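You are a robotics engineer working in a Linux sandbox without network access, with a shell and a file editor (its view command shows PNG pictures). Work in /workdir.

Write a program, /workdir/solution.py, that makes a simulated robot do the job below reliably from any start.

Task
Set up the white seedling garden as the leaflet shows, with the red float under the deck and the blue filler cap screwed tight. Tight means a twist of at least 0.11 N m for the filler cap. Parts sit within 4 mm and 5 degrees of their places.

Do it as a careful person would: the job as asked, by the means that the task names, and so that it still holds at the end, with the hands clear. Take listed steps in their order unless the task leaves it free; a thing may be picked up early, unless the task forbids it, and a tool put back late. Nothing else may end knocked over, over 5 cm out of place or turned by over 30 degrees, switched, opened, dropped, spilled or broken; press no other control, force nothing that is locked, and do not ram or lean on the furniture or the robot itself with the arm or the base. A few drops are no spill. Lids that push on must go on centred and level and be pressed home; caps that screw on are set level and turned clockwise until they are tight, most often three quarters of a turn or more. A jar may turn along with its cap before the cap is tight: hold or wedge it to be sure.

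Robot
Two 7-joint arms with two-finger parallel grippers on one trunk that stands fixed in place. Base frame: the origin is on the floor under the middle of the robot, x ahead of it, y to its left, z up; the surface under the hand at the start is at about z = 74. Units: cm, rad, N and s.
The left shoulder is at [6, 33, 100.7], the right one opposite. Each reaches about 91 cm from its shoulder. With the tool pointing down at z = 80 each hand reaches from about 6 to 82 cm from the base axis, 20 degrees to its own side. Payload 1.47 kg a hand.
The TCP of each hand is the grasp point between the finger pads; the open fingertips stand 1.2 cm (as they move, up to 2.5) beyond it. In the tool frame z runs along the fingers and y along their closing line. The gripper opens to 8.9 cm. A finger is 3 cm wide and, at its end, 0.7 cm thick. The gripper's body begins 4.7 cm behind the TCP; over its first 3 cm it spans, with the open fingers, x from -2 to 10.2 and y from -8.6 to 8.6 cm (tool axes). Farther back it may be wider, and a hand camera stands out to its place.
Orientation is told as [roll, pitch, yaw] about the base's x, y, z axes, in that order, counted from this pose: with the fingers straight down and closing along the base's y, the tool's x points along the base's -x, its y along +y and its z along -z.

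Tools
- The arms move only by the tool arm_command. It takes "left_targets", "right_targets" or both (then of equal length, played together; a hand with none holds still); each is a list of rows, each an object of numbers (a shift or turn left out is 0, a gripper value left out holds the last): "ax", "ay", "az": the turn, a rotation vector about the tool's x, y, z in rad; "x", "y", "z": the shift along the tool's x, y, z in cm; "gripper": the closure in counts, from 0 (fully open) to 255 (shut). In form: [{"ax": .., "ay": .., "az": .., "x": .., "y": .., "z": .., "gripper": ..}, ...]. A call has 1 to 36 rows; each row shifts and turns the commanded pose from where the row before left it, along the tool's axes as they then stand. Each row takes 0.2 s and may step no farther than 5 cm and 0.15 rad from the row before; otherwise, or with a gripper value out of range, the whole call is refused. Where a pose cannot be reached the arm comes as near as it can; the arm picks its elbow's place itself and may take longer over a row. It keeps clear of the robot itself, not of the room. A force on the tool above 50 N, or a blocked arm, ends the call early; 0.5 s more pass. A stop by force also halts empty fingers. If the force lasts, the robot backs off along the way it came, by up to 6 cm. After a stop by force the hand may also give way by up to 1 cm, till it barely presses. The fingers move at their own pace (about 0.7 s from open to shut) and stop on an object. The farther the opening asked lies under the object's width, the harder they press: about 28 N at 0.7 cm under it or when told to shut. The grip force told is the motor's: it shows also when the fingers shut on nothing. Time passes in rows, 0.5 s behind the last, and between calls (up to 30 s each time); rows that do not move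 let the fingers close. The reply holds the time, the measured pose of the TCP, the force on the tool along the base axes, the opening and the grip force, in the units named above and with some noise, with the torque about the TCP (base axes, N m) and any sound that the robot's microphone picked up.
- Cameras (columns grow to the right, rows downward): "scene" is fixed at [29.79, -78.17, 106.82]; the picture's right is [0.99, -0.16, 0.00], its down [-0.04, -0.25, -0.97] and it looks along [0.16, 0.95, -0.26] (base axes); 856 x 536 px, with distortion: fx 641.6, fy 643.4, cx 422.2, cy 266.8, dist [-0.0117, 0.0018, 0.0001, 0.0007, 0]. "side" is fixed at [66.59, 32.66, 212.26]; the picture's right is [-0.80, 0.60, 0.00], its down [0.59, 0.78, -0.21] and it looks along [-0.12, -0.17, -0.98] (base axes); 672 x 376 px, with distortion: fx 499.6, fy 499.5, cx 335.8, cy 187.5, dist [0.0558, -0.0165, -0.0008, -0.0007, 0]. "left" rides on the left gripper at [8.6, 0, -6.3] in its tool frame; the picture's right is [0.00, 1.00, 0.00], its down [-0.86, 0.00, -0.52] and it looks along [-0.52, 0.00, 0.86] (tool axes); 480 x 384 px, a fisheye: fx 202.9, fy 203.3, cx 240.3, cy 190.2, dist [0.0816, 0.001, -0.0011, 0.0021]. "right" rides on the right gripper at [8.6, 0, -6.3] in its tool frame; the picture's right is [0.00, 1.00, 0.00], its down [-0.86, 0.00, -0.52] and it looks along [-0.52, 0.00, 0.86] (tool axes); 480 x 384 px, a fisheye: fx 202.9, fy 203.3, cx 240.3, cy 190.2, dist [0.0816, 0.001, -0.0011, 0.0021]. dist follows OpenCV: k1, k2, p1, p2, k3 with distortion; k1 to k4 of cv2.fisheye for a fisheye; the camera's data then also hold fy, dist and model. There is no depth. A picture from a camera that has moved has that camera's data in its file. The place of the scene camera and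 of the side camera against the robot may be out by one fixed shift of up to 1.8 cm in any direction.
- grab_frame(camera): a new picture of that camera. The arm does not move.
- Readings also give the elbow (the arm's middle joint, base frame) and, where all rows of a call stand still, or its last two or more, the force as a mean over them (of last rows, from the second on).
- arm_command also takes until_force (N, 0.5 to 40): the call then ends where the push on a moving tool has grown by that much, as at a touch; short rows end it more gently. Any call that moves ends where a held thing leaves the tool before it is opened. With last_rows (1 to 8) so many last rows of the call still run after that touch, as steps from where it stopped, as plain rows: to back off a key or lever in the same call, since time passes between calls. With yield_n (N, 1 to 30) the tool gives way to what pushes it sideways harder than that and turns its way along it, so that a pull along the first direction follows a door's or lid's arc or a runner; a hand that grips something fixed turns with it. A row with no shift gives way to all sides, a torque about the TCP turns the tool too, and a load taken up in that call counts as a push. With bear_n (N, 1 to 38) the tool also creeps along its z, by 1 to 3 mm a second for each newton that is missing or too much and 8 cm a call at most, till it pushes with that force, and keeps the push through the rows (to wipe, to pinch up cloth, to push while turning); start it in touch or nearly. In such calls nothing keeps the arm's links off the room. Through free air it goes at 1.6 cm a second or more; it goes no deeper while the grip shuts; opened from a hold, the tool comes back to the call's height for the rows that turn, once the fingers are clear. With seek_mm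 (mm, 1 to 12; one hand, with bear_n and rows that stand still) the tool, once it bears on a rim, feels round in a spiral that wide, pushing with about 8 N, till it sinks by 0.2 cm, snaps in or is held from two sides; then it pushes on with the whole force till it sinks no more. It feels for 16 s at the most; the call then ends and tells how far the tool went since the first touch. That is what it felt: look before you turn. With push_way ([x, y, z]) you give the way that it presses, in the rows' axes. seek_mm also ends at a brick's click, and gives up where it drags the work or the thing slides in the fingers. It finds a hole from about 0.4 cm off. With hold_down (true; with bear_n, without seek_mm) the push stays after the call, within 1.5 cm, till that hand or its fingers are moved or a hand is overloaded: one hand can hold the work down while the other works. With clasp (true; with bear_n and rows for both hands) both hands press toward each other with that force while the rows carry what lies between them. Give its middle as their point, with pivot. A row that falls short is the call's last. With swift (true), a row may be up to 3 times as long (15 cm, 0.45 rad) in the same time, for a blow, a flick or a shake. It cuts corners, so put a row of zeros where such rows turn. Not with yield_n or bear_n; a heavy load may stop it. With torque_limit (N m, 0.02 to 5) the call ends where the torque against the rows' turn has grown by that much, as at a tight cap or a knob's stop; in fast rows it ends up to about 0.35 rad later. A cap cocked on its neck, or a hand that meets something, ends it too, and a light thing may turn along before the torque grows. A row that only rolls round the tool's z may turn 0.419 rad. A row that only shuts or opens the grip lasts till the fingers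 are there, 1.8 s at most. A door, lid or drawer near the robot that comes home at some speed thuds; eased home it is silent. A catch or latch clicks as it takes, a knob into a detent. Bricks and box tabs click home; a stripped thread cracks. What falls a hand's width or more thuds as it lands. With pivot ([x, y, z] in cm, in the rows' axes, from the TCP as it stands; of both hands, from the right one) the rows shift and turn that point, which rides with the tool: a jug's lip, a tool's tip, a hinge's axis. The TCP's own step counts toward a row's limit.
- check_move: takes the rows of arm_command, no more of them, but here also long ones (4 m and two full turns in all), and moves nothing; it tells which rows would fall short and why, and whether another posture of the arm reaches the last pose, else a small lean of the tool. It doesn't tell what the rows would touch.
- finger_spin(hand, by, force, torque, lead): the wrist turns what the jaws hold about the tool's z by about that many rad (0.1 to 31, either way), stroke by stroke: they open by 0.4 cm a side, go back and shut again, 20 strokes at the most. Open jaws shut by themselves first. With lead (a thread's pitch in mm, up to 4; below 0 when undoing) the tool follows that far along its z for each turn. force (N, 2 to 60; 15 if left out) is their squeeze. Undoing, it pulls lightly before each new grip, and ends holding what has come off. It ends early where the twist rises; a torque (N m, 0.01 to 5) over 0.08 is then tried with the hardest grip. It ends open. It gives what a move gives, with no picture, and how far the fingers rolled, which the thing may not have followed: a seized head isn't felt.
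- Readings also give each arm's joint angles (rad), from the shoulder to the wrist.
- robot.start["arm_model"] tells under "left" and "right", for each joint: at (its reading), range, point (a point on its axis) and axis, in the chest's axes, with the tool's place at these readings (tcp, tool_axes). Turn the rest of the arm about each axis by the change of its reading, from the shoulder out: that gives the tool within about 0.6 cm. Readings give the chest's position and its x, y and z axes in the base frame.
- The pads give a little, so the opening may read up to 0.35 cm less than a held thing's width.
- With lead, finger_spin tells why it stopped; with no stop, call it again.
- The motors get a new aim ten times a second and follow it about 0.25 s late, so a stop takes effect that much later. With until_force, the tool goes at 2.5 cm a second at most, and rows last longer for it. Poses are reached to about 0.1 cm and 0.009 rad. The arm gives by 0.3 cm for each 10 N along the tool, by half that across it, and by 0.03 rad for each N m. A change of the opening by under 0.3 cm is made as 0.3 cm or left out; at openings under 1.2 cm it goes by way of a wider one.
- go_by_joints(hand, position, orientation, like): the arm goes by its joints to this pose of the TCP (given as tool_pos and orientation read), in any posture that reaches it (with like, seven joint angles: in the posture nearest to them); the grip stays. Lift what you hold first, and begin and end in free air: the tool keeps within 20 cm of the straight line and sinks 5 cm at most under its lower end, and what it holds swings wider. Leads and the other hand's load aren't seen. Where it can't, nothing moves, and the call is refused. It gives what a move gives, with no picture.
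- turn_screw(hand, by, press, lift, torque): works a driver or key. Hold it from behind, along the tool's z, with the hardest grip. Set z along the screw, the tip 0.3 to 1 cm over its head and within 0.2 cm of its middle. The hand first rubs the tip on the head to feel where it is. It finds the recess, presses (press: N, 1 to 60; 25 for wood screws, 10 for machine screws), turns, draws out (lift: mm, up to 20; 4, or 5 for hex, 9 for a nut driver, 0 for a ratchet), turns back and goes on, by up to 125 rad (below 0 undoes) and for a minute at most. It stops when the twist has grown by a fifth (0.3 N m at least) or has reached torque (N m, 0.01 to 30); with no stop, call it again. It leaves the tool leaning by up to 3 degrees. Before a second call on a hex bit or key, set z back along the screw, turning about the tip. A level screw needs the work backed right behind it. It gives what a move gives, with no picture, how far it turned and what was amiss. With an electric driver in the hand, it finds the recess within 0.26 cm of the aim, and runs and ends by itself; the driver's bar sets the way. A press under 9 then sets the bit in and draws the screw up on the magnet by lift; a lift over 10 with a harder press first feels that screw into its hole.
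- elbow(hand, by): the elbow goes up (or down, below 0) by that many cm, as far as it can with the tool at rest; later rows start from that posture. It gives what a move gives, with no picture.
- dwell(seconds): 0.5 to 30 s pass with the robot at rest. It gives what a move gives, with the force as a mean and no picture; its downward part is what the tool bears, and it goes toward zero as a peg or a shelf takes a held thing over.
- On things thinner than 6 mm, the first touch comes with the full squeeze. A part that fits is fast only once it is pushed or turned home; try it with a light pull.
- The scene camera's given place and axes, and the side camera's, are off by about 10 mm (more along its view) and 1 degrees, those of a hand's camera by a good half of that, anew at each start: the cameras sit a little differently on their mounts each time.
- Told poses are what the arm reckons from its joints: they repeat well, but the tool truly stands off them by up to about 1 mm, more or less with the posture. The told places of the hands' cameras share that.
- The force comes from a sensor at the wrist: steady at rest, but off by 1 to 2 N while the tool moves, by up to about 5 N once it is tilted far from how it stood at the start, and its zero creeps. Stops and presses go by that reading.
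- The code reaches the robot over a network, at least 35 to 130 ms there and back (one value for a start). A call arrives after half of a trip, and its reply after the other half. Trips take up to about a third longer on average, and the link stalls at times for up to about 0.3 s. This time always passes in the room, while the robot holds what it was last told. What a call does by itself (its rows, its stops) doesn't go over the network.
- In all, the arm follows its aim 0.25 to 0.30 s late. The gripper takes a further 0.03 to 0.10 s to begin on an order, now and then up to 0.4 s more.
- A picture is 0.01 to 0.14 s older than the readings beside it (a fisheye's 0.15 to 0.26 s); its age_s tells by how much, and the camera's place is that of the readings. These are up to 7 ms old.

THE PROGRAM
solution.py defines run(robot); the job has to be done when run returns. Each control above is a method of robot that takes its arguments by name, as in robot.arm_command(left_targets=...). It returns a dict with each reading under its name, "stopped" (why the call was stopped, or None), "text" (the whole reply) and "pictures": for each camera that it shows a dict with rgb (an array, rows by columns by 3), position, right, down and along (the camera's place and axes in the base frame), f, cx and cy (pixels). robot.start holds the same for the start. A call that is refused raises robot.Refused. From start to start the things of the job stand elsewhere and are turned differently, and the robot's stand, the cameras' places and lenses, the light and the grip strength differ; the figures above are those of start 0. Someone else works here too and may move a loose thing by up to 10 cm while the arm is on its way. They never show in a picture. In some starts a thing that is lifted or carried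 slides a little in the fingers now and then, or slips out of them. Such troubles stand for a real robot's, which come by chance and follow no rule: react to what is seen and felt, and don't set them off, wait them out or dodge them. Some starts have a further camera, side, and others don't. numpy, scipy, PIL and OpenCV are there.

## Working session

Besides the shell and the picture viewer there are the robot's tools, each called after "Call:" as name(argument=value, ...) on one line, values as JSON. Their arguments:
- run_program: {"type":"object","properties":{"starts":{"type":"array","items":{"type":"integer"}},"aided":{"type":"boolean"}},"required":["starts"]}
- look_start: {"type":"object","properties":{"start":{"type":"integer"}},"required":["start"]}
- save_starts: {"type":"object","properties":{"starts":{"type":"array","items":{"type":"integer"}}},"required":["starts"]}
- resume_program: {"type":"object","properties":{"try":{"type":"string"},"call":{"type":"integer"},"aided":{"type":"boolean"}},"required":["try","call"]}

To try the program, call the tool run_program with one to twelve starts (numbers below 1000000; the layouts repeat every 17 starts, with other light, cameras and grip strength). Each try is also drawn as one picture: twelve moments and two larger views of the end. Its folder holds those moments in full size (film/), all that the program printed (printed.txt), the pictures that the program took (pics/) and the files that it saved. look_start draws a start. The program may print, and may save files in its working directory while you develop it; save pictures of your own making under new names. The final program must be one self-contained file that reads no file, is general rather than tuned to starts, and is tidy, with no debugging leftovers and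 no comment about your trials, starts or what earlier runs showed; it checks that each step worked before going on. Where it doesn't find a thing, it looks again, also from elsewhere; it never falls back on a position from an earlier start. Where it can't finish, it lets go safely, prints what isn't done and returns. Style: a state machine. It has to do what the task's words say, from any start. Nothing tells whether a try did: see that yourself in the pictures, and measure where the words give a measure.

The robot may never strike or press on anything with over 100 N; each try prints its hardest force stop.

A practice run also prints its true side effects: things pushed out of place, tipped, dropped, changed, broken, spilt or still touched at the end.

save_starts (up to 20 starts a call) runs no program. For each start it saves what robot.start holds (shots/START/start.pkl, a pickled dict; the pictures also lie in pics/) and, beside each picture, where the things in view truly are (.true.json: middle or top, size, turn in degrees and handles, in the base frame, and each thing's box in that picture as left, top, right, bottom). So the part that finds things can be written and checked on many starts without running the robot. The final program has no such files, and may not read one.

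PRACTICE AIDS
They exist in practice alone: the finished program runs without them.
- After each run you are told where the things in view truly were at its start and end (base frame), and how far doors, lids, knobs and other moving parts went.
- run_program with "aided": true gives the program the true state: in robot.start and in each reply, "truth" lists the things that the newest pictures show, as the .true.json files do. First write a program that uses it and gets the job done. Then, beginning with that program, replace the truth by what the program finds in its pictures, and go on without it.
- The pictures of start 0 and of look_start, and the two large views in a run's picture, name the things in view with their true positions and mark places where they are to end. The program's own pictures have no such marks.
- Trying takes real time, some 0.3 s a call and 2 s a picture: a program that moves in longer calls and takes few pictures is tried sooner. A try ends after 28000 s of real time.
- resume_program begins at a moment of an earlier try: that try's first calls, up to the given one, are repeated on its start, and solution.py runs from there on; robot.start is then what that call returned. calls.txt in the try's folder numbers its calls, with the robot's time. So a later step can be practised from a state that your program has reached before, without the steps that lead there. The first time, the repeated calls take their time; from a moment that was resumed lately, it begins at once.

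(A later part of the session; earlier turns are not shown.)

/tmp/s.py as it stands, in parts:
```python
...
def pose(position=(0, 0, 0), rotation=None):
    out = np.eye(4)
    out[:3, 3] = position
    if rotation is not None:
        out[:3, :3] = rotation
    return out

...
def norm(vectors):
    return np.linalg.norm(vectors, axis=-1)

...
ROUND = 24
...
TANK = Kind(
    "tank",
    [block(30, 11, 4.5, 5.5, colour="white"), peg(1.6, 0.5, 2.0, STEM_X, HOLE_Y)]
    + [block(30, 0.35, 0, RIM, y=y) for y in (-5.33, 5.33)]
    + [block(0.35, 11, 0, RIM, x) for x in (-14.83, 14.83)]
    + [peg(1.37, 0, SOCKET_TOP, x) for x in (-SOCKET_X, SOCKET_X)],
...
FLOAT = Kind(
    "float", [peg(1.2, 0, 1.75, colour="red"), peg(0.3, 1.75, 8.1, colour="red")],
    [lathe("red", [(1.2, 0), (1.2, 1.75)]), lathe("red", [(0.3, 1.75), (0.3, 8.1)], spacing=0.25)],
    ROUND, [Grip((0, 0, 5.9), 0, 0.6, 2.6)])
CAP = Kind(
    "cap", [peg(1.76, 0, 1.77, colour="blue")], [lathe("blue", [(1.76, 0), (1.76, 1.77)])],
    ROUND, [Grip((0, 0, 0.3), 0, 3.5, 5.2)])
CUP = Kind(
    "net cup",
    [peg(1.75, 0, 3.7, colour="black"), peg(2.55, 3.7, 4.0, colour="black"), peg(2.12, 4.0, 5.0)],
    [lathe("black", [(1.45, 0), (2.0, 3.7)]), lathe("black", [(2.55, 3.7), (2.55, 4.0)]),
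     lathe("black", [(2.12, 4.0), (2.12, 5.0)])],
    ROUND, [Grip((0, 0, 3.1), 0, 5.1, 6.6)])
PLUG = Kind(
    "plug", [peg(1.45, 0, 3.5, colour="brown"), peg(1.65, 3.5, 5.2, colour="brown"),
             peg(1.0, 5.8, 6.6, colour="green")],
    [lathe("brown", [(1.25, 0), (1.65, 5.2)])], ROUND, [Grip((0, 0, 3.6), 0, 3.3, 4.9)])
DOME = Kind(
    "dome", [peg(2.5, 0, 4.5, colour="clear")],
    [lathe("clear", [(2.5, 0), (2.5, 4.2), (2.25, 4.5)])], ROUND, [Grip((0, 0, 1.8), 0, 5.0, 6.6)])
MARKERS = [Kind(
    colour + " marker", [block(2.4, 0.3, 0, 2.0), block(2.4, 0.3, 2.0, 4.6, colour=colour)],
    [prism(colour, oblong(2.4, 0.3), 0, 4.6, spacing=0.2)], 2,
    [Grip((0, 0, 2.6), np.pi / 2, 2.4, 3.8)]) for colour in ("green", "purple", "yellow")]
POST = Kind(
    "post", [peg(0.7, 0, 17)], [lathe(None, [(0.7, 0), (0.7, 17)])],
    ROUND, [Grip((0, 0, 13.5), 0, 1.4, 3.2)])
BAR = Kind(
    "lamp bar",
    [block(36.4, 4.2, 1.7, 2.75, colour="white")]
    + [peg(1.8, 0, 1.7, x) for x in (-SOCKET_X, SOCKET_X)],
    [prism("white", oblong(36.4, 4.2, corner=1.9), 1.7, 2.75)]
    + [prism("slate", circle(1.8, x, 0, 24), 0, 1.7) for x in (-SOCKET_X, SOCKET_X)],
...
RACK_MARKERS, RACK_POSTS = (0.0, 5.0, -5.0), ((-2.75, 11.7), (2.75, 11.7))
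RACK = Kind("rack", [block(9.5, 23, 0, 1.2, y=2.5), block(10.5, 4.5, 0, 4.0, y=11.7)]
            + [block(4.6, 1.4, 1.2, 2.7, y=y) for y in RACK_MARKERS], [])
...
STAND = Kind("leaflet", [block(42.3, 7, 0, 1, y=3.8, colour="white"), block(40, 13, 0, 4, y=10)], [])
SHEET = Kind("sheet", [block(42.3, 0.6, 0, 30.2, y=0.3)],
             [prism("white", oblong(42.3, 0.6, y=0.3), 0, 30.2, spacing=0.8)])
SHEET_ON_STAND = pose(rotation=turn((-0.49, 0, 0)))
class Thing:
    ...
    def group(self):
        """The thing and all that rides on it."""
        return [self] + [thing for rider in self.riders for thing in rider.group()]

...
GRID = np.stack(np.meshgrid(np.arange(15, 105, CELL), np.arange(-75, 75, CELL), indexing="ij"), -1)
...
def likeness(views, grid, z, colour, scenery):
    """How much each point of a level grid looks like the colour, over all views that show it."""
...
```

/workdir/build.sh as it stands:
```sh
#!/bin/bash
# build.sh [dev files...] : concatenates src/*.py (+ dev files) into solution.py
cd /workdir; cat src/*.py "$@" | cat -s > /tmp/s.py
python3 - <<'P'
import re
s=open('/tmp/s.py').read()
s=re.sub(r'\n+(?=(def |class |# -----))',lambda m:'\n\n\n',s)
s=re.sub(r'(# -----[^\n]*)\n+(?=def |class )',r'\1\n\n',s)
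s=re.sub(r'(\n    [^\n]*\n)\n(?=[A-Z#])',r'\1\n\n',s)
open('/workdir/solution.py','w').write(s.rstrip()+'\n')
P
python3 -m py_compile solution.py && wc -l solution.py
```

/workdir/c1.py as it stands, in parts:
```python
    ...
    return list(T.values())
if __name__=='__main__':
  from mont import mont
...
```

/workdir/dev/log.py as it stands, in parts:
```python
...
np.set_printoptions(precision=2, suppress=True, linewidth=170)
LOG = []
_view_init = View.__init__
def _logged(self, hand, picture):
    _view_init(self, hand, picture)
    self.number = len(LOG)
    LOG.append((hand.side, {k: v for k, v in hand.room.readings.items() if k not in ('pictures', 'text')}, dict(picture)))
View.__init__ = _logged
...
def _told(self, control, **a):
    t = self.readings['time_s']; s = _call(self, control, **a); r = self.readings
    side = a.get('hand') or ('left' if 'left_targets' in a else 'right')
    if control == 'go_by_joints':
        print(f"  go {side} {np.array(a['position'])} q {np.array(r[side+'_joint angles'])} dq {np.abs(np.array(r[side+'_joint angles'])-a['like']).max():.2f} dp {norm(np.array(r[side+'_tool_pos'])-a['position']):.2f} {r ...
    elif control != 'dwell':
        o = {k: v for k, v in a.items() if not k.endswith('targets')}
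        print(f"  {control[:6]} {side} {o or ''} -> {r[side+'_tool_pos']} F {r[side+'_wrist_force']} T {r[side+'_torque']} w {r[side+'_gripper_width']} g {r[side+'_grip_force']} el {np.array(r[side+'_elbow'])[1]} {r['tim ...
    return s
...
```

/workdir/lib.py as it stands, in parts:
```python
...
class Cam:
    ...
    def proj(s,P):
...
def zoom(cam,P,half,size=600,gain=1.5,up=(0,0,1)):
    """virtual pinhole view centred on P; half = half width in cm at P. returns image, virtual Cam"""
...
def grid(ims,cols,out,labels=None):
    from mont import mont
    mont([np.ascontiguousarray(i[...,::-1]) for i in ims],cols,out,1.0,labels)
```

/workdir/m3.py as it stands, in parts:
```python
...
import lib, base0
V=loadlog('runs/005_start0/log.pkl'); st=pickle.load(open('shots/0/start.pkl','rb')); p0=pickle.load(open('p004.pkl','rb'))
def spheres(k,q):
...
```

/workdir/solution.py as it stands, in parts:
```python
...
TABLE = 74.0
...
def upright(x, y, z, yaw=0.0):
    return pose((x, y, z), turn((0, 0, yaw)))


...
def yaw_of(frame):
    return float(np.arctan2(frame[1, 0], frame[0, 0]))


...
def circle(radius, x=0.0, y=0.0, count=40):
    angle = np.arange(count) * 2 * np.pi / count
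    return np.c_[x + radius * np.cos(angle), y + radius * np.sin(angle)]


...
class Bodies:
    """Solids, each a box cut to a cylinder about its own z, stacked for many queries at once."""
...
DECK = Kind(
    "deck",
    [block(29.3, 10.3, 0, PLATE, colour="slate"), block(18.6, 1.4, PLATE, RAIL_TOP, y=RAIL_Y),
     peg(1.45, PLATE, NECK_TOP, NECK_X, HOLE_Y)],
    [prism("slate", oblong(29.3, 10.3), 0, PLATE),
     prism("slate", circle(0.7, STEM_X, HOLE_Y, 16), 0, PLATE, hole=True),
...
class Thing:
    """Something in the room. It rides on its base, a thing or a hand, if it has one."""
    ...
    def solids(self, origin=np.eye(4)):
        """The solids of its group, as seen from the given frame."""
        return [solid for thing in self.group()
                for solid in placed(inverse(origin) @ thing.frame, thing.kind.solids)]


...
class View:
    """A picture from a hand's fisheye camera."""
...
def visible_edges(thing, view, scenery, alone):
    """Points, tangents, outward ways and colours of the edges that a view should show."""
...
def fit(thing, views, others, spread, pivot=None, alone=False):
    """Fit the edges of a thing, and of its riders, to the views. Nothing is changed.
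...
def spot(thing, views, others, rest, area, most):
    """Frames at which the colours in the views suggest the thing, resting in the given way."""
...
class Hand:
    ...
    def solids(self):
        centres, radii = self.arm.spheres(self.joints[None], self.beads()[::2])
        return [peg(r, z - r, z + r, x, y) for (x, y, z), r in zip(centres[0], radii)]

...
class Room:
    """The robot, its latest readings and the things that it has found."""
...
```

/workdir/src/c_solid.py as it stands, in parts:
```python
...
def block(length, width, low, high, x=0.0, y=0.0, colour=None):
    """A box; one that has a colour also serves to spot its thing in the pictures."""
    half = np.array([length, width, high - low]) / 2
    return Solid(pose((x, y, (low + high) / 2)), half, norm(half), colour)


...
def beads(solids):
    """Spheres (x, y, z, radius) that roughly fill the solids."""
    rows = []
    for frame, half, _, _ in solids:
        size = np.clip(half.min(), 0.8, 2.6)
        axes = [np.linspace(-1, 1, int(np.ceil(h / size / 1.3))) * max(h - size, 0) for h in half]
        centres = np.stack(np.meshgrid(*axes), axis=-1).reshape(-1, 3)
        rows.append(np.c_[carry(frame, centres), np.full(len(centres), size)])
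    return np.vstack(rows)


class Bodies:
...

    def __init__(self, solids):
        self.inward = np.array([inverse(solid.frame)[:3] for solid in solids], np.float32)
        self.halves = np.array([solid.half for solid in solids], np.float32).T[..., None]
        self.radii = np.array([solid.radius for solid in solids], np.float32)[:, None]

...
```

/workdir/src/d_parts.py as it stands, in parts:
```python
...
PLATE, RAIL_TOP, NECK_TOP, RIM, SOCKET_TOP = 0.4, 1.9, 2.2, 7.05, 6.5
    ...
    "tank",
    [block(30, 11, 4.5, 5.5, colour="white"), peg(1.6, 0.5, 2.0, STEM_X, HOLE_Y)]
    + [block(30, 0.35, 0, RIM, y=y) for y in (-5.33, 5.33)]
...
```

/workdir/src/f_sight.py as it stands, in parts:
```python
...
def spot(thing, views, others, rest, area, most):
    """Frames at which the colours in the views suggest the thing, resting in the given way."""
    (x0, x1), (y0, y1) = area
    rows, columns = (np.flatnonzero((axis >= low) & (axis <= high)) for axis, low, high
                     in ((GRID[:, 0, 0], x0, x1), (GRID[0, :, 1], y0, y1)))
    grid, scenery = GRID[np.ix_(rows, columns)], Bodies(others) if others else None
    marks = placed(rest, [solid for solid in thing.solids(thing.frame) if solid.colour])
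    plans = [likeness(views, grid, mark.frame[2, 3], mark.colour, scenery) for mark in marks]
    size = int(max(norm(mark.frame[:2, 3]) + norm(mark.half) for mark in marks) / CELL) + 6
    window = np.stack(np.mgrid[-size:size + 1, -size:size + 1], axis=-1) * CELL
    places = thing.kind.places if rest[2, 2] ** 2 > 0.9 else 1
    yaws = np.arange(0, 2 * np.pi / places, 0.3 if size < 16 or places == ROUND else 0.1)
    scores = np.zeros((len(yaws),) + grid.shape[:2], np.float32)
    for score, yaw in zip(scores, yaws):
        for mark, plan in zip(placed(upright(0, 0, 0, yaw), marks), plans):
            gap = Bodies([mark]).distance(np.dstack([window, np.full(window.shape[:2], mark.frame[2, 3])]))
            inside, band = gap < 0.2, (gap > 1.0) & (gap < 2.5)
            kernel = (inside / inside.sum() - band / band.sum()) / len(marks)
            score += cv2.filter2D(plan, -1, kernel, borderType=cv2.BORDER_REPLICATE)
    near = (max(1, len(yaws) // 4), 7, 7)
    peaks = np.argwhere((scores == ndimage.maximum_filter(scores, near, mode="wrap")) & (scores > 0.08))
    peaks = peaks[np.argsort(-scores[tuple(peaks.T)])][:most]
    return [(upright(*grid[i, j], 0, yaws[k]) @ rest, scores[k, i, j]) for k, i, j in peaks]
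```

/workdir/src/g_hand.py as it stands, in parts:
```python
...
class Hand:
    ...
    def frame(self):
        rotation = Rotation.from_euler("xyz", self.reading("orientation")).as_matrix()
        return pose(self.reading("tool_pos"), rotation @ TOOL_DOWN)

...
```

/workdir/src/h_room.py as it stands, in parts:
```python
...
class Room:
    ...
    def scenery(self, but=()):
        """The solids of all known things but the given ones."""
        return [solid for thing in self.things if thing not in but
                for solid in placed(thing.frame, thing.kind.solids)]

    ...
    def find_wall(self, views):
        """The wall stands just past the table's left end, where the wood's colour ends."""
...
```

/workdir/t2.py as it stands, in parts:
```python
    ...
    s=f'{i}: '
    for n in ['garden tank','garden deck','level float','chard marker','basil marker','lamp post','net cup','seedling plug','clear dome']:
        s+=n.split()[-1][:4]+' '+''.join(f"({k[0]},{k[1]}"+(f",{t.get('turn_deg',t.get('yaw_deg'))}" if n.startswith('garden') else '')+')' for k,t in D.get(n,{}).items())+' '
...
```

```bash
cd /workdir
python3 - <<'E'
s=open('dev/log.py').read()
s=s.replace("LOG = []","LOG = []\n_trace = open('trace.txt', 'w')\ndef note(*a): print(*a, file=_trace, flush=True)")
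s=s.replace('        print(f"  ','        note(f"  ')
open('dev/log.py','w').write(s)
E
cat > off.py <<'E'
import glob,pickle,json,sys
for f in sorted(glob.glob('/workdir/src/*.py')): exec(compile(open(f).read(),f,'exec'))
import lib
np.set_printoptions(precision=2,suppress=True,linewidth=170)
def truth(n):
    n%=17; T={}
    for k in (n,n+17,n+34):
        for f in glob.glob(f'/workdir/shots/{k}/pics/*.true.json'):
            for t in json.load(open(f))['things']: T[(t['name'],tuple(np.round(t['centre'])))]=t
    return list(T.values())
class Stub:
    class Refused(Exception): pass
def replay(folder):
    L=pickle.load(open(folder+'/log.pkl','rb')); r=Stub(); r.start={**L[0][1],'pictures':{L[0][0]:L[0][2],L[1][0]:L[1][2]}}
    room=Room(r); V=[]
    for e in L:
        side,rd,p=e[:3]
        room.readings=rd; h=room.left if side=='left' else room.right
        v=View(h,p); v.pic=p; v.rd=rd; v.extra=e[3:] ; V.append(v)
    return room,V
def libcam(v):
    c=v.camera; return lib.Cam({**v.pic,'position':c[:3,3],'right':c[:3,0],'down':c[:3,1],'along':c[:3,2]})
def overlay(v,things,P,half,size=450,others=(),gain=1.4,dots=True):
    im,vc=lib.zoom(libcam(v),P,half,size,gain); im=im.copy()
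    for t in things:
        p=visible_edges(t,v,Bodies(list(others)+t.solids()),False)[0]
        for u in vc.proj(p):
            if np.all(abs(u)<5000) and dots: cv2.circle(im,(int(round(u[0]*16)),int(round(u[1]*16))),12,(255,0,255),-1,cv2.LINE_AA,4)
    return im
def xyy(f): return np.r_[f[:2,3],np.degrees(yaw_of(f))]
E
cat > t1.py <<'E'
from off import *
ALL=((15,105),(-75,75)); ON=upright(0,0,TABLE)
for n in range(51,63):
    room,V=replay(f'runs/007_start{n}'); T={t['name']:t for t in truth(n)}; t0=time.time()
    deck=Thing(DECK); C=spot(deck,V,[],ON,((15,80),(-40,40)),4)
    tr=np.r_[T['garden deck']['centre'][:2],T['garden deck']['yaw']]
    print(n,tr,[(xyy(f).round(0).tolist(),round(float(s),2)) for f,s in C],round(time.time()-t0,1))
    R=[v for v in V if v.hand is room.right]
    best=[]
    for f,s in C[:2]:
        deck.frame=f; m=fit(deck,R[1:2],[],np.diag([1,1,0,0,0,.06,.4,.4,.4,.01,.01,.01])[:,[0,1,5,6,7,8,9,10,11]]); best.append(m)
    m=max(best,key=lambda m:m.share); o=f'   {[round(b.share,2) for b in best]}'
    deck.frame=m.frame
    for h in (room.right,room.left):
        sp=np.diag([1,1,0,0,0,.06,.4,.4,.4,.01,.01,.01])[:,[0,1,5,6,7,8,9,10,11]] if h is room.right else np.diag([.1,.1,0,0,0,.005,.4,.4,.4,.01,.01,.01])[:,[0,1,5,6,7,8,9,10,11]]
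        for v in [v for v in V if v.hand is h]:
            m=fit(deck,[v],[],sp); o+=f' {m.share:.2f}/{m.count:.0f}'
            if m.share>.45: deck.frame,h.correction,sp=m.frame,m.correction,m.spread
        o+=f' {xyy(deck.frame)-tr} |'
    print(o,round(time.time()-t0,1))
E
python3 t1.py
```

```text
51 [ 33.3  -1.2 -85. ] [([33.0, -0.0, 92.0], 0.68), ([33.0, -0.0, -85.0], 0.68), ([34.0, -9.0, -85.0], 0.4), ([23.0, 8.0, 0.0], 0.27)] 0.4Traceback (most recent call last):
  File "/workdir/t1.py", line 11, in <module>
    deck.frame=f; m=fit(deck,R[1:2],[],np.diag([1,1,0,0,0,.06,.4,.4,.4,.01,.01,.01])[:,[0,1,5,6,7,8,9,10,11]]); best.append(m)
                    ~~~^^^^^^^^^^^^^^^^^^^^^^^^^^^^^^^^^^^^^^^^^^^^^^^^^^^^^^^^^^^^^^^^^^^^^^^^^^^^^^^^^^^^^^^
  File "/workdir/src/f_sight.py", line 146, in fit
    scanned = scan(thing, views, others, pivot, spread, 4 if round_ else 24, alone)
  File "/workdir/src/f_sight.py", line 108, in scan
    normals, places, sure = view.edge_profiles(points, *rest, widest)
                            ~~~~~~~~~~~~~~~~~~^^^^^^^^^^^^^^^^^^^^^^^
  File "/workdir/src/f_sight.py", line 81, in edge_profiles
    sure *= (peak >= before) & (peak > after) * (0.6 + 0.4 * np.tanh(peak / 15))
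            ~~~~~~~~~~~~~~~~~^~~~~~~~~~~~~~~~~~~~~~~~~~~~~~~~~~~~~~~~~~~~~~~~~~~
TypeError: ufunc 'bitwise_and' not supported for the input types, and the inputs could not be safely coerced to any supported types according to the casting rule ''safe''
```

```bash
cd /workdir && sed -i 's/sure \*= (peak >= before) & (peak > after) \* (0.6/sure *= ((peak >= before) \& (peak > after)) * (0.6/' src/f_sight.py && python3 t1.py
```

```text
51 [ 33.3  -1.2 -85. ] [([33.0, -0.0, 92.0], 0.68), ([33.0, -0.0, -85.0], 0.68), ([34.0, -9.0, -85.0], 0.4), ([23.0, 8.0, 0.0], 0.27)] 0.3
   [np.float64(0.51), np.float64(0.92)] 0.92/319 0.93/255 0.90/217 0.94/136 [-0.08  0.14  0.29] | 0.88/309 0.93/305 0.91/177 0.78/117 [-0.05  0.13  0.15] | 0.8
52 [ 39.5 -10.  -90. ] [([40.0, -10.0, -91.0], 0.75), ([40.0, -10.0, 92.0], 0.73), ([40.0, -2.0, -91.0], 0.45), ([39.0, -2.0, 92.0], 0.44)] 0.3
   [np.float64(0.94), np.float64(0.57)] 0.95/338 0.95/332 0.89/319 0.91/202 [-0.11 -0.05  0.31] | 0.94/333 0.94/256 0.88/120 0.83/210 [-0.04 -0.03  0.14] | 0.8
53 [ 45.8  -7.7 -89. ] [([46.0, -8.0, -91.0], 0.69), ([46.0, -8.0, 92.0], 0.68), ([46.0, 2.0, -91.0], 0.4), ([30.0, 40.0, -91.0], 0.28)] 0.3
   [np.float64(0.95), np.float64(0.56)] 0.94/337 0.96/343 0.90/317 0.95/261 [-0.04  0.12 -0.18] | 0.83/296 0.91/322 0.89/166 0.85/240 [-0.08  0.06  0.05] | 0.8
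54 [ 42.6  -2.8 -91. ] [([42.0, -3.0, -91.0], 0.7), ([42.0, -3.0, 92.0], 0.67), ([42.0, -12.0, -91.0], 0.42), ([42.0, 6.0, -91.0], 0.42)] 0.3
   [np.float64(0.96), np.float64(0.56)] 0.94/337 0.96/345 0.88/275 0.93/232 [0.01 0.08 0.22] | 0.90/321 0.92/328 0.88/204 0.85/214 [0.02 0.02 0.29] | 0.8
55 [ 38.8   7.3 -91. ] [([38.0, 8.0, -91.0], 0.75), ([38.0, 8.0, 92.0], 0.73), ([39.0, 16.0, 86.0], 0.43), ([39.0, 23.0, -91.0], 0.3)] 0.3
   [np.float64(0.94), np.float64(0.55)] 0.93/329 0.94/307 0.88/177 0.88/170 [-0.13 -0.05 -0.02] | 0.91/321 0.94/331 0.88/304 0.94/188 [-0.1  -0.03  0.08] | 0.8
56 [ 43.9   0.1 -89. ] [([44.0, 0.0, -91.0], 0.66), ([44.0, 0.0, 92.0], 0.65), ([30.0, 40.0, -91.0], 0.28), ([30.0, 40.0, 92.0], 0.27)] 0.4
   [np.float64(0.96), np.float64(0.57)] 0.95/338 0.95/343 0.86/256 0.92/238 [-0.05 -0.11 -0.01] | 0.89/316 0.94/333 0.90/241 0.86/228 [ 0.06 -0.04  0.21] | 0.9
57 [ 50.7   5.2 -83. ] [([50.0, 6.0, 97.0], 0.7), ([50.0, 5.0, -85.0], 0.69), ([50.0, 14.0, -85.0], 0.42), ([50.0, 14.0, 97.0], 0.41)] 0.4
   [np.float64(0.58), np.float64(0.91)] 0.93/336 0.91/328 0.89/209 0.91/330 [-0.09 -0.07 -0.11] | 0.87/309 0.90/321 0.90/302 0.85/267 [-0.08 -0.16 -0.04] | 1.0
58 [ 28.8 -13.9 -89. ] [([29.0, -14.0, -91.0], 0.63), ([29.0, -14.0, 92.0], 0.63), ([29.0, -22.0, -91.0], 0.36), ([29.0, -22.0, 92.0], 0.36)] 0.3
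   [np.float64(0.87), np.float64(0.55)] 0.91/315 0.88/249 0.92/283 0.78/146 [-0.29 -0.04 -0.01] | 0.90/319 0.92/72 0.96/72 0.82/186 [-0.31 -0.06 -0.14] | 0.6
59 [ 42.3  -5.5 -90. ] [([42.0, -6.0, -91.0], 0.72), ([42.0, -6.0, 92.0], 0.7), ([42.0, -14.0, -91.0], 0.45), ([42.0, -14.0, 86.0], 0.44)] 0.3
   [np.float64(0.93), np.float64(0.55)] 0.92/331 0.93/330 0.87/307 0.93/242 [ 0.01 -0.05  0.23] | 0.90/320 0.91/316 0.86/168 0.84/204 [-0.06 -0.02  0.17] | 0.7
60 [ 34.5 -10.  -90. ] [([34.0, -10.0, -91.0], 0.69), ([34.0, -10.0, 92.0], 0.67), ([34.0, -18.0, -91.0], 0.4), ([34.0, -2.0, -91.0], 0.4)] 0.3
   [np.float64(0.91), np.float64(0.57)] 0.90/301 0.91/304 0.89/275 0.81/134 [0.02 0.02 0.23] | 0.83/290 0.85/201 0.89/108 0.76/165 [ 0.01 -0.07 -0.03] | 0.7
61 [ 38.7  -7.1 -89. ] [([38.0, -8.0, 92.0], 0.65), ([38.0, -8.0, -91.0], 0.65), ([38.0, -16.0, 92.0], 0.38), ([38.0, 2.0, 92.0], 0.38)] 0.3
   [np.float64(0.58), np.float64(0.93)] 0.90/323 0.93/326 0.87/312 0.85/172 [-0.09 -0.13  0.18] | 0.86/304 0.92/260 0.91/139 0.62/162 [-0.08 -0.19 -0.14] | 0.8
62 [44.   0.1 88. ] [([44.0, 0.0, -91.0], 0.72), ([44.0, 0.0, 86.0], 0.7), ([44.0, -8.0, 86.0], 0.42), ([44.0, -15.0, -91.0], 0.29)] 0.3
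   [np.float64(0.58), np.float64(0.96)] 0.90/322 0.95/335 0.90/251 0.78/245 [ 0.05 -0.08  0.25] | 0.90/322 0.89/321 0.87/253 0.80/259 [0.1  0.02 0.45] | 0.8
```

```bash
cd /workdir && cat > t1.py <<'E'
from off import *
ALL=((15,105),(-75,75)); ON=upright(0,0,TABLE)
def prep(n):
    room,V=replay(f'runs/007_start{n}')
    deck=Thing(DECK); C=spot(deck,V,[],ON,((15,80),(-40,40)),2)
    R=[v for v in V if v.hand is room.right]; best=[]; K=[0,1,5,6,7,8,9,10,11]
    for f,s in C[:2]:
        deck.frame=f; best.append(fit(deck,R[1:2],[],np.diag([1,1,0,0,0,.06,.4,.4,.4,.01,.01,.01])[:,K]))
    deck.frame=max(best,key=lambda m:m.share).frame
    for h in (room.right,room.left):
        sp=np.diag([1,1,0,0,0,.06,.4,.4,.4,.01,.01,.01])[:,K] if h is room.right else np.diag([.1,.1,0,0,0,.005,.4,.4,.4,.01,.01,.01])[:,K]
        for v in [v for v in V if v.hand is h]:
            m=fit(deck,[v],[],sp)
            if m.share>.45: deck.frame,h.correction,sp=m.frame,m.correction,m.spread
    room.things.append(deck); return room,V
def rack():
    r=Thing(RACK)
    for k,y in zip(MARKERS,RACK_MARKERS): Thing(k,pose((0,y,1.2)),r)
    for x,y in RACK_POSTS: Thing(POST,pose((x,y,1.0)),r)
    return r
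def leaflet():
    s=Thing(STAND); Thing(SHEET,SHEET_ON_STAND,s); return s
if __name__=='__main__':
  for n in map(int,sys.argv[1:]):
    room,V=prep(n); T=truth(n); t0=time.time(); print(n)
    for name,make,cnt,most in [('garden tank',lambda:Thing(TANK),1,4),('',lambda:Thing(BAR),1,3),('kale marker',rack,1,2),('',leaflet,2,6),('level float',lambda:Thing(FLOAT),1,3),('',lambda:Thing(CAP),1,2),('net cup',lambda:Thing(CUP),3,6),('seedling plug',lambda:Thing(PLUG),3,6),('clear dome',lambda:Thing(DOME),3,8)]:
        t=make(); oth=room.scenery(); M=[]
        for f,s in spot(t,V,oth,ON,ALL,most):
            t.frame=f; m=fit(t,V,oth,np.array([.6,.6,0,0,0,0 if t.kind.places==ROUND else .06]) if t.kind is not STAND else np.array([1.5,2,0,0,0,.06])); M.append((m,s))
        M.sort(key=lambda m:-m[0].share*m[1]**.5); tr=[x['centre'][:2] for x in T if x['name']==name]
        o=''
        for m,s in M[:cnt+2]:
            e=min([norm(m.frame[:2,3]-np.array(c)) for c in tr]+[99]); o+=f" {s:.2f}/{m.share:.2f}/{m.count:.0f}"+(f"[{e:.2f}]" if e<2 else f"{xyy(m.frame)[:2+(t.kind.places<ROUND)].round(0).astype(int).tolist()}".replace(' ',''))
        print(f'  {t.name[:5]:5s}',o)
        for m,s in M[:cnt]:
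            t=make(); t.frame=m.frame; room.things+=t.group()
    print('  time',round(time.time()-t0,1))
E
python3 t1.py 51 53 57 58 62
```

```text
51
  tank   0.51/0.86/2119[0.09] 0.50/0.85/2117[0.09] 0.49/0.48/1196[57,0,-98]
  lamp   0.82/0.84/1278[44,-1,90] 0.32/0.35/333[71,-48,89] 0.34/0.33/206[48,57,0]
  rack   0.67/0.71/1659[0.08] 0.24/0.23/521[58,-27,104]
  leafl  0.36/0.55/141[49,57,0] 0.34/0.56/192[72,57,0] 0.36/0.28/159[80,1,82] 0.34/0.17/105[80,5,84]
  float  0.69/0.75/582[0.15] 0.27/0.30/187[58,-39] 0.28/0.27/171[54,-37]
  cap    0.89/0.94/215[37,-30] 0.31/0.50/111[36,3]
  net c  0.56/0.67/375[0.11] 0.56/0.66/397[0.08] 0.55/0.66/324[0.09] 0.26/0.26/51[97,62] 0.26/0.26/87[91,56]
  plug   0.48/0.82/239[0.17] 0.46/0.81/189[0.10] 0.54/0.74/120[0.10] 0.12/0.33/70[58,-32] 0.13/0.27/62[46,-26]
  dome   0.69/0.68/239[0.25] 0.58/0.67/150[0.21] 0.60/0.62/205[0.13] 0.41/0.34/77[73,-50] 0.44/0.31/93[44,14]
  time 13.8
53
  tank   0.38/0.72/1575[0.05] 0.37/0.72/1574[0.05] 0.42/0.42/877[69,-13,87]
  lamp   0.87/0.81/1329[56,-10,90] 0.33/0.41/365[81,-59,90] 0.32/0.35/326[81,-53,89]
  rack   0.71/0.71/1505[0.16] 0.36/0.21/124[43,-47,125]
  leafl  0.35/0.54/233[80,47,0] 0.35/0.50/207[67,47,0] 0.35/0.50/187[59,47,0] 0.36/0.50/199[63,47,0]
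  float  0.57/0.76/680[0.04] 0.25/0.30/116[68,-48] 0.23/0.27/144[64,-47]
  cap    0.89/0.95/275[38,-32] 0.29/0.46/117[49,-4]
  net c  0.60/0.71/432[0.06] 0.54/0.74/368[0.16] 0.52/0.68/251[0.12] 0.23/0.43/228[81,-18] 0.23/0.27/115[100,47]
  plug   0.57/0.75/224[0.13] 0.52/0.76/226[0.02] 0.51/0.68/180[0.17] 0.19/0.24/65[60,-21] 0.23/0.20/65[60,-9]
  dome   0.62/0.64/194[0.26] 0.52/0.52/207[0.15] 0.46/0.49/183[0.24] 0.40/0.51/98[107,12] 0.42/0.41/94[82,-60]
  time 13.5
57
  tank   0.36/0.33/726[73,0,-90] 0.35/0.33/726[73,0,90] 0.33/0.06/63[14,-30,176]
  lamp   0.83/0.76/1256[62,9,88] 0.38/0.35/304[86,-41,90] 0.30/0.28/217[73,62,0]
  rack   0.69/0.70/1561[0.19] 0.25/0.22/499[69,-20,103]
  leafl  0.37/0.47/163[76,62,0] 0.35/0.47/155[71,62,0] 0.32/0.15/24[94,-48,90] 0.33/0.15/35[105,-32,-4]
  float  0.64/0.72/586[0.10] 0.30/0.30/183[73,-34] 0.27/0.31/193[69,-33]
  cap    0.87/0.92/261[48,-22] 0.29/0.35/82[53,9]
  net c  0.51/0.74/326[0.23] 0.58/0.66/343[0.11] 0.54/0.67/350[0.14] 0.33/0.37/102[75,17] 0.26/0.18/100[66,11]
  plug   0.56/0.82/214[0.05] 0.52/0.83/109[0.04] 0.57/0.76/226[0.08] 0.16/0.30/15[37,-74] 0.20/0.23/71[66,5]
  dome   0.62/0.64/155[0.22] 0.62/0.59/223[0.31] 0.57/0.54/156[0.23] 0.53/0.27/72[70,18] 0.42/0.28/56[85,-55]
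  time 14.2
58
  tank   0.46/0.82/1893[0.17] 0.47/0.46/1079[52,-12,93] 0.46/0.46/1078[52,-12,-87]
  lamp   0.89/0.79/1093[40,-10,93] 0.42/0.37/514[39,8,93] 0.32/0.29/238[54,47,-1]
  rack   0.62/0.69/1174[0.27] 0.26/0.18/170[28,-48,94]
  leafl  0.38/0.55/216[66,47,0] 0.36/0.56/140[14,47,1] 0.38/0.54/199[53,47,0] 0.38/0.53/205[49,47,0]
  float  0.58/0.75/560[0.29] 0.24/0.25/134[53,-50] 0.25/0.23/122[50,-50]
  cap    0.84/0.90/232[26,-38] 0.30/0.45/83[32,-10]
  net c  0.59/0.66/398[0.25] 0.57/0.65/387[0.22] 0.43/0.55/263[0.13] 0.26/0.24/114[44,-8] 0.25/0.21/104[44,-13]
  plug   0.51/0.78/231[0.18] 0.50/0.70/95[0.23] 0.38/0.76/209[0.25] 0.21/0.24/56[43,-10] 0.23/0.23/60[43,-6]
  dome   0.65/0.66/209[0.38] 0.64/0.67/223[0.36] 0.64/0.62/221[0.35] 0.43/0.45/119[92,12] 0.53/0.35/96[39,5]
  time 14.2
62
  tank   0.38/0.76/1731[0.20] 0.40/0.42/976[69,4,95] 0.40/0.41/961[69,3,-85]
  lamp   0.88/0.83/1356[56,9,96] 0.45/0.44/591[54,29,97] 0.37/0.40/358[81,-44,91]
  rack   0.67/0.73/1718[0.15] 0.27/0.25/508[49,-24,105]
  leafl  0.31/0.69/233[81,-49,-91] 0.36/0.62/184[62,62,1] 0.36/0.53/182[79,62,0] 0.33/0.02/3[79,67,176]
  float  0.63/0.80/690[0.11] 0.28/0.31/248[65,-33] 0.28/0.28/190[68,-35]
  cap    0.90/0.94/237[43,-27] 0.30/0.38/88[41,4]
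  net c  0.56/0.69/357[0.03] 0.57/0.68/338[0.14] 0.46/0.74/194[0.19] 0.33/0.24/45[84,-74] 0.25/0.17/114[61,-3]
  plug   0.57/0.76/199[0.01] 0.53/0.78/111[0.05] 0.51/0.69/197[0.05] 0.19/0.21/56[60,16] 0.24/0.19/59[60,5]
  dome   0.66/0.67/176[0.25] 0.64/0.67/191[0.26] 0.59/0.66/168[0.31] 0.50/0.41/55[83,-45] 0.44/0.33/39[82,-32]
  time 13.9
```

```bash
cd /workdir && cat > t2.py <<'E'
from t1 import *
ims=[]
for n in (51,57,53):
    room,V=prep(n); sc=Bodies(room.scenery())
    for z in (0.5,3,6.9):
        L=likeness(V,GRID,TABLE+z,'white',sc); im=cv2.resize((L[::-1,::-1]*255).astype(np.uint8),None,fx=2,fy=2); ims.append(np.dstack([im]*3))
lib.grid(ims,3,'v/a.png')
E
python3 t2.py
```

```text
(no output)
```

View /workdir/v/a.png

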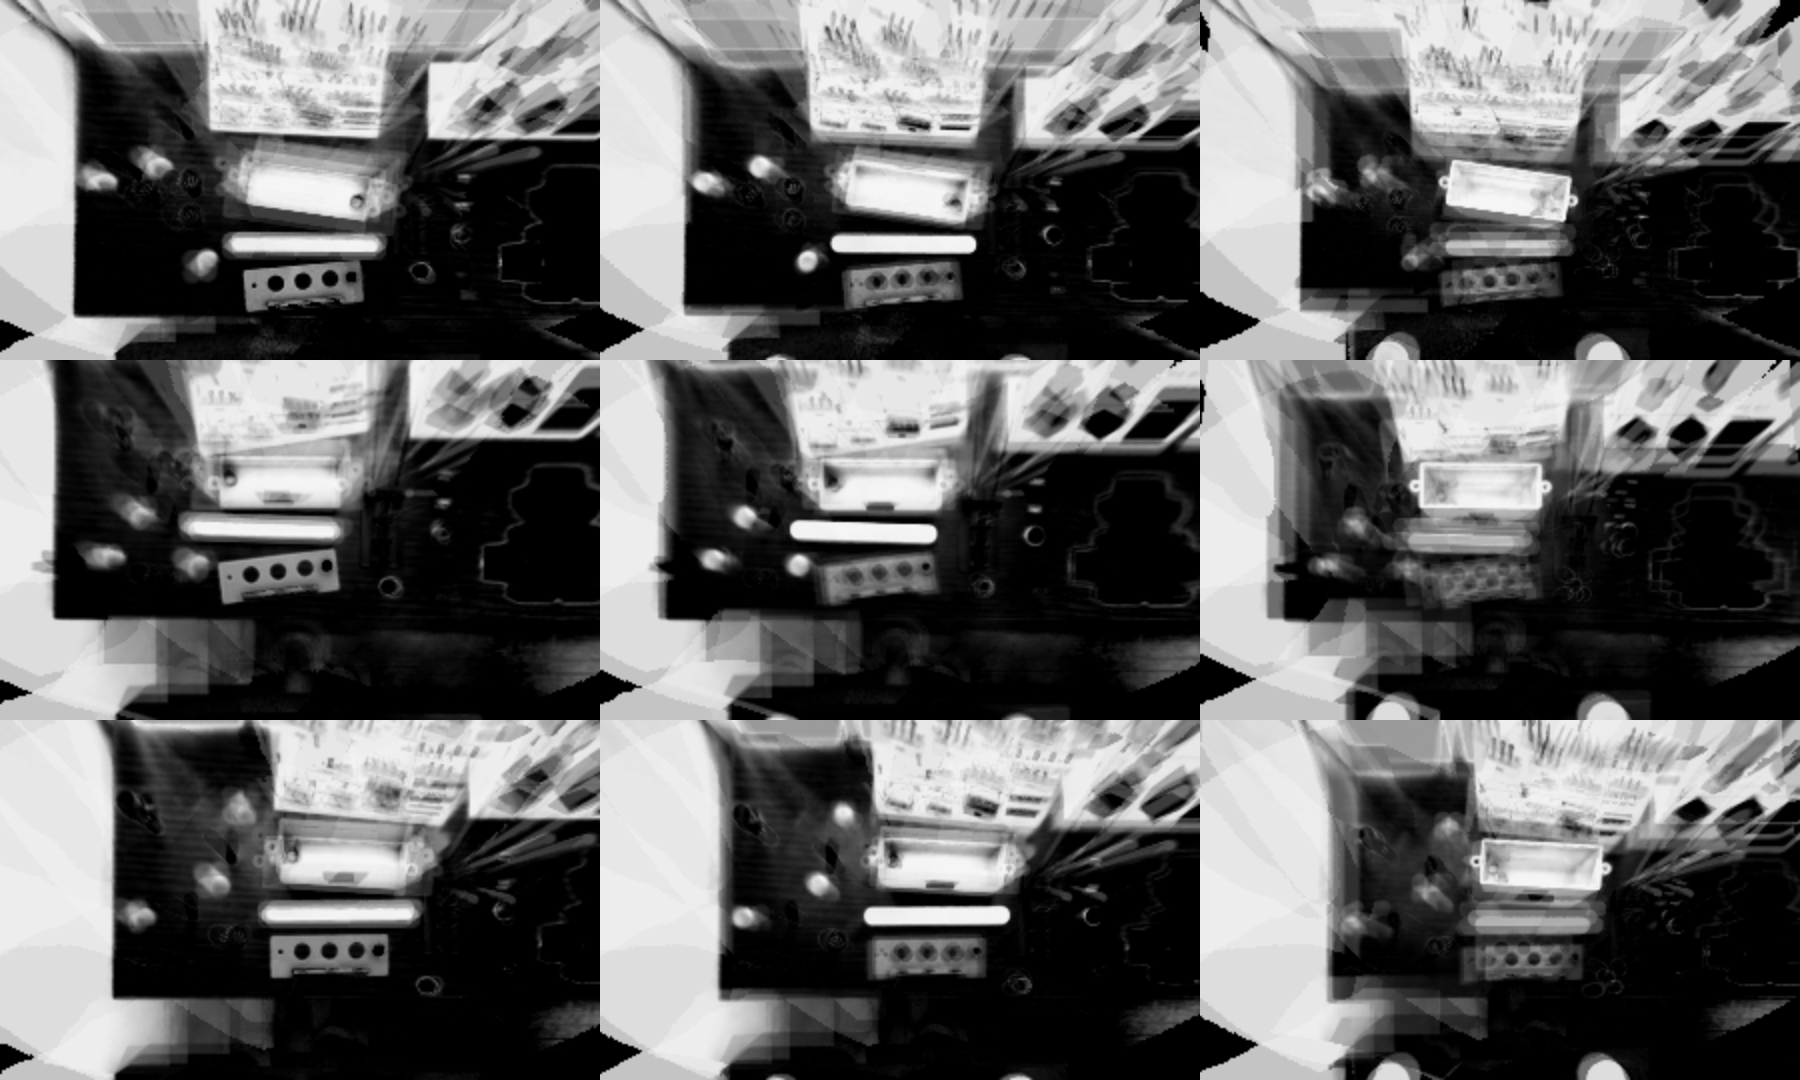

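```bash
cd /workdir && python3 - <<'E'
s=open('src/d_parts.py').read()
s=s.replace('[block(30, 11, 4.5, 5.5, colour="white"), peg','[block(30, 11, RIM, RIM, colour="white"), peg')
open('src/d_parts.py','w').write(s)
s=open('src/c_solid.py').read()
s=s.replace('"""A box; one that has a colour also serves to spot its thing in the pictures."""','"""A box. One with a colour serves to spot its thing; if it has no height, for that alone."""')
s=s.replace('''    def __init__(self, solids):
        self.inward''','''    def __init__(self, solids):
        solids = [solid for solid in solids if solid.half[2]] or solids
        self.inward''')
s=s.replace("    for frame, half, _, _ in solids:","    for frame, half, _, _ in (solid for solid in solids if solid.half[2]):")
open('src/c_solid.py','w').write(s)
s=open('src/f_sight.py').read()
s=s.replace("(gap > 1.0) & (gap < 2.5)","(gap > 0.5) & (gap < 2.0)")
open('src/f_sight.py','w').write(s)
s=open('t1.py').read()
s=s.replace("for f,s in spot(t,V,oth,ON,ALL,most):","for f,s in spot(t,V,oth,ON,((60,105),(-75,room.wall-22)) if t.kind is STAND else ((15,105),(-75,room.wall-2)),most):").replace("room.things.append(deck)","room.find_wall([v for v in V if v.hand is room.left]); room.things.append(deck)").replace("print(n)","print(n,room.wall)").replace("leaflet,2,6","leaflet,2,10")
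s=s.replace("for m,s in M[:cnt+2]:","for m,s in M[:cnt+1+2*(t.kind is STAND)]:")
open('t1.py','w').write(s)
E
(python3 t1.py 51 52 53 54 55 56 > o1.txt & python3 t1.py 57 58 59 60 61 62 > o2.txt; wait); cat o1.txt o2.txt | grep -E '^[0-9]|tank|leafl|dome'; cat o1.txt o2.txt | grep -E 'lamp|rack|float|cap|net|plug' | awk '{print $1,$2,$3,$4,$5,$6}' | sort | awk 'NR%4==0'
```

```text
51 59.5
  tank   0.50/0.79/2251[0.09] 0.52/0.72/2132[0.09]
  leafl  0.31/0.77/534[71,1,-93] 0.29/0.71/260[70,-54,-90] 0.28/0.48/345[72,6,-93] 0.24/0.37/208[70,-35,-91] 0.32/0.27/157[80,1,82]
  dome   0.63/0.68/239[0.25] 0.51/0.67/150[0.21] 0.53/0.63/207[0.13] 0.40/0.56/116[74,20]
52 49.5
  tank   0.41/0.70/1849[0.08] 0.43/0.67/1754[0.08]
  leafl  0.29/0.68/348[76,-9,-97] 0.28/0.68/348[76,-9,-97] 0.29/0.62/176[76,-64,-90] 0.29/0.35/233[58,-16,-89] 0.29/0.25/185[58,-11,-88]
  dome   0.59/0.63/222[0.40] 0.57/0.64/157[0.30] 0.55/0.51/196[0.21] 0.38/0.58/38[100,12]
53 49.5
  tank   0.34/0.67/1669[0.05] 0.35/0.65/1576[0.05]
  leafl  0.29/0.71/295[80,-15,-95] 0.28/0.71/294[80,-15,-95] 0.29/0.65/193[80,-64,-90] 0.35/0.19/88[63,-16,-92] 0.35/0.18/97[71,-14,87]
  dome   0.55/0.64/194[0.26] 0.40/0.61/96[107,12] 0.45/0.52/207[0.15] 0.41/0.49/183[0.24]
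54 54.5
  tank   0.35/0.71/1772[0.11] 0.35/0.70/1686[0.11]
  leafl  0.31/0.72/350[79,-3,-94] 0.29/0.72/350[79,-3,-94] 0.31/0.34/147[89,-4,84] 0.37/0.30/167[62,-10,-98] 0.37/0.22/115[62,-11,-96]
  dome   0.59/0.71/180[0.18] 0.41/0.65/50[106,17] 0.44/0.63/156[0.27] 0.46/0.57/122[0.15]
55 64.5
  tank   0.45/0.74/2193[0.06] 0.43/0.72/2065[0.06]
  leafl  0.28/0.76/460[77,5,-92] 0.27/0.69/264[75,-49,-90] 0.28/0.41/289[58,-3,-84] 0.29/0.34/290[57,7,-84] 0.31/0.32/264[57,7,-84]
  dome   0.60/0.65/80[0.38] 0.53/0.63/194[0.29] 0.45/0.63/190[0.30] 0.40/0.47/29[97,-41]
56 59.5
  tank   0.43/0.68/1836[0.16] 0.42/0.66/1739[0.16]
  leafl  0.31/0.76/399[80,-1,-89] 0.31/0.32/114[92,0,93] 0.30/0.31/218[62,0,-86] 0.36/0.22/127[73,-6,94] 0.38/0.21/116[63,-7,-83]
  dome   0.51/0.65/226[0.16] 0.53/0.60/219[0.18] 0.40/0.68/59[107,22] 0.40/0.41/69[82,18]
57 64.5
  tank   0.32/0.05/59[15,-27,2] 0.30/0.05/62[15,26,-10]
  leafl  0.32/0.64/195[86,-49,-91] 0.25/0.64/121[86,-76,-87] 0.25/0.60/144[86,-63,-88] 0.35/0.30/230[68,4,-90] 0.30/0.31/114[103,-28,180]
  dome   0.54/0.63/154[0.22] 0.54/0.59/222[0.31] 0.49/0.54/156[0.23] 0.38/0.32/62[86,-34]
58 49.5
  tank   0.39/0.74/2008[0.17] 0.38/0.70/1901[0.17]
  leafl  0.24/0.68/268[65,-64,-90] 0.25/0.66/234[65,-75,-90] 0.23/0.68/267[65,-64,-90] 0.26/0.58/424[63,-16,-94] 0.22/0.29/145[64,-46,-85]
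  dome   0.59/0.66/209[0.38] 0.56/0.67/223[0.36] 0.58/0.62/221[0.35] 0.40/0.45/119[92,12]
59 54.5
  tank   0.34/0.68/1869[0.15] 0.32/0.67/1763[0.16]
  leafl  0.30/0.37/279[59,-12,-90] 0.31/0.36/279[59,-11,-91] 0.30/0.33/270[59,0,-91] 0.30/0.25/157[70,-12,89] 0.30/0.24/150[70,-12,89]
  dome   0.58/0.61/187[0.14] 0.42/0.56/120[0.21] 0.36/0.53/149[0.16] 0.43/0.26/73[54,-18]
60 49.5
  tank   0.39/0.68/1947[0.18] 0.38/0.66/1854[0.18]
  leafl  0.26/0.63/407[66,-4,-92] 0.27/0.59/156[71,-76,-90] 0.30/0.56/177[71,-64,-90] 0.28/0.21/117[62,-13,87] 0.27/0.20/37[73,-73,93]
  dome   0.54/0.65/175[0.17] 0.54/0.50/181[0.37] 0.48/0.41/164[0.30] 0.48/0.34/106[45,6]
61 49.5
  tank   0.43/0.70/1872[0.21] 0.42/0.67/1752[0.22]
  leafl  0.32/0.64/198[76,-64,-90] 0.28/0.61/369[77,-11,-87] 0.30/0.31/249[58,-11,-84] 0.29/0.24/163[69,-10,96] 0.29/0.23/161[68,-6,96]
  dome   0.60/0.65/220[0.43] 0.50/0.62/248[0.28] 0.43/0.64/237[0.23] 0.40/0.39/36[78,-61]
62 64.5
  tank   0.36/0.68/1804[0.20] 0.36/0.67/1733[0.20]
  leafl  0.27/0.76/391[81,4,-89] 0.26/0.75/388[81,4,-89] 0.30/0.69/235[81,-49,-91] 0.26/0.29/125[90,4,93] 0.38/0.24/150[63,2,-90]
  dome   0.60/0.67/176[0.25] 0.59/0.67/191[0.26] 0.53/0.66/168[0.31] 0.39/0.33/49[83,13]
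cap 0.83/0.92/261[48,-22] 0.27/0.35/82[53,9]   
cap 0.83/0.96/172[38,-42] 0.28/0.42/89[43,-6]   
cap 0.85/0.94/237[43,-27] 0.28/0.38/88[41,4]   
float 0.54/0.75/560[0.29] 0.22/0.24/131[50,-50]   
float 0.57/0.78/587[0.16] 0.28/0.33/152[61,-49]   
float 0.64/0.75/582[0.15] 0.25/0.30/187[58,-39]   
lamp 0.79/0.78/1265[51,-9,88] 0.68/0.59/946[51,0,88]   
lamp 0.84/0.79/1093[40,-10,93] 0.37/0.29/333[48,-13,94]   
lamp 0.88/0.78/1234[49,-8,91] 0.33/0.38/303[76,-59,89]   
net c 0.51/0.67/354[0.32] 0.52/0.61/355[0.08] 0.45/0.59/251[0.09] 0.31/0.34/185[59,4]
net c 0.53/0.69/461[0.15] 0.52/0.69/360[0.05] 0.53/0.67/404[0.13] 0.35/0.25/104[66,1]
net c 0.56/0.73/399[0.05] 0.53/0.71/381[0.05] 0.51/0.68/413[0.08] 0.33/0.27/131[69,12]
plug 0.51/0.83/169[0.14] 0.46/0.85/235[0.14] 0.51/0.80/195[0.15] 0.21/0.26/76[55,4] 
plug 0.53/0.76/199[0.01] 0.49/0.78/111[0.05] 0.49/0.69/197[0.05] 0.20/0.22/72[60,5] 
plug 0.54/0.96/151[0.01] 0.51/0.90/68[0.10] 0.50/0.79/170[0.03] 0.16/0.21/66[58,0] 
rack 0.58/0.62/1027[0.11] 0.26/0.14/121[33,-47,107]   
rack 0.62/0.73/1718[0.15] 0.24/0.25/508[49,-24,105]   
rack 0.71/0.73/1922[0.09] 0.25/0.29/765[63,-22,89]   
```

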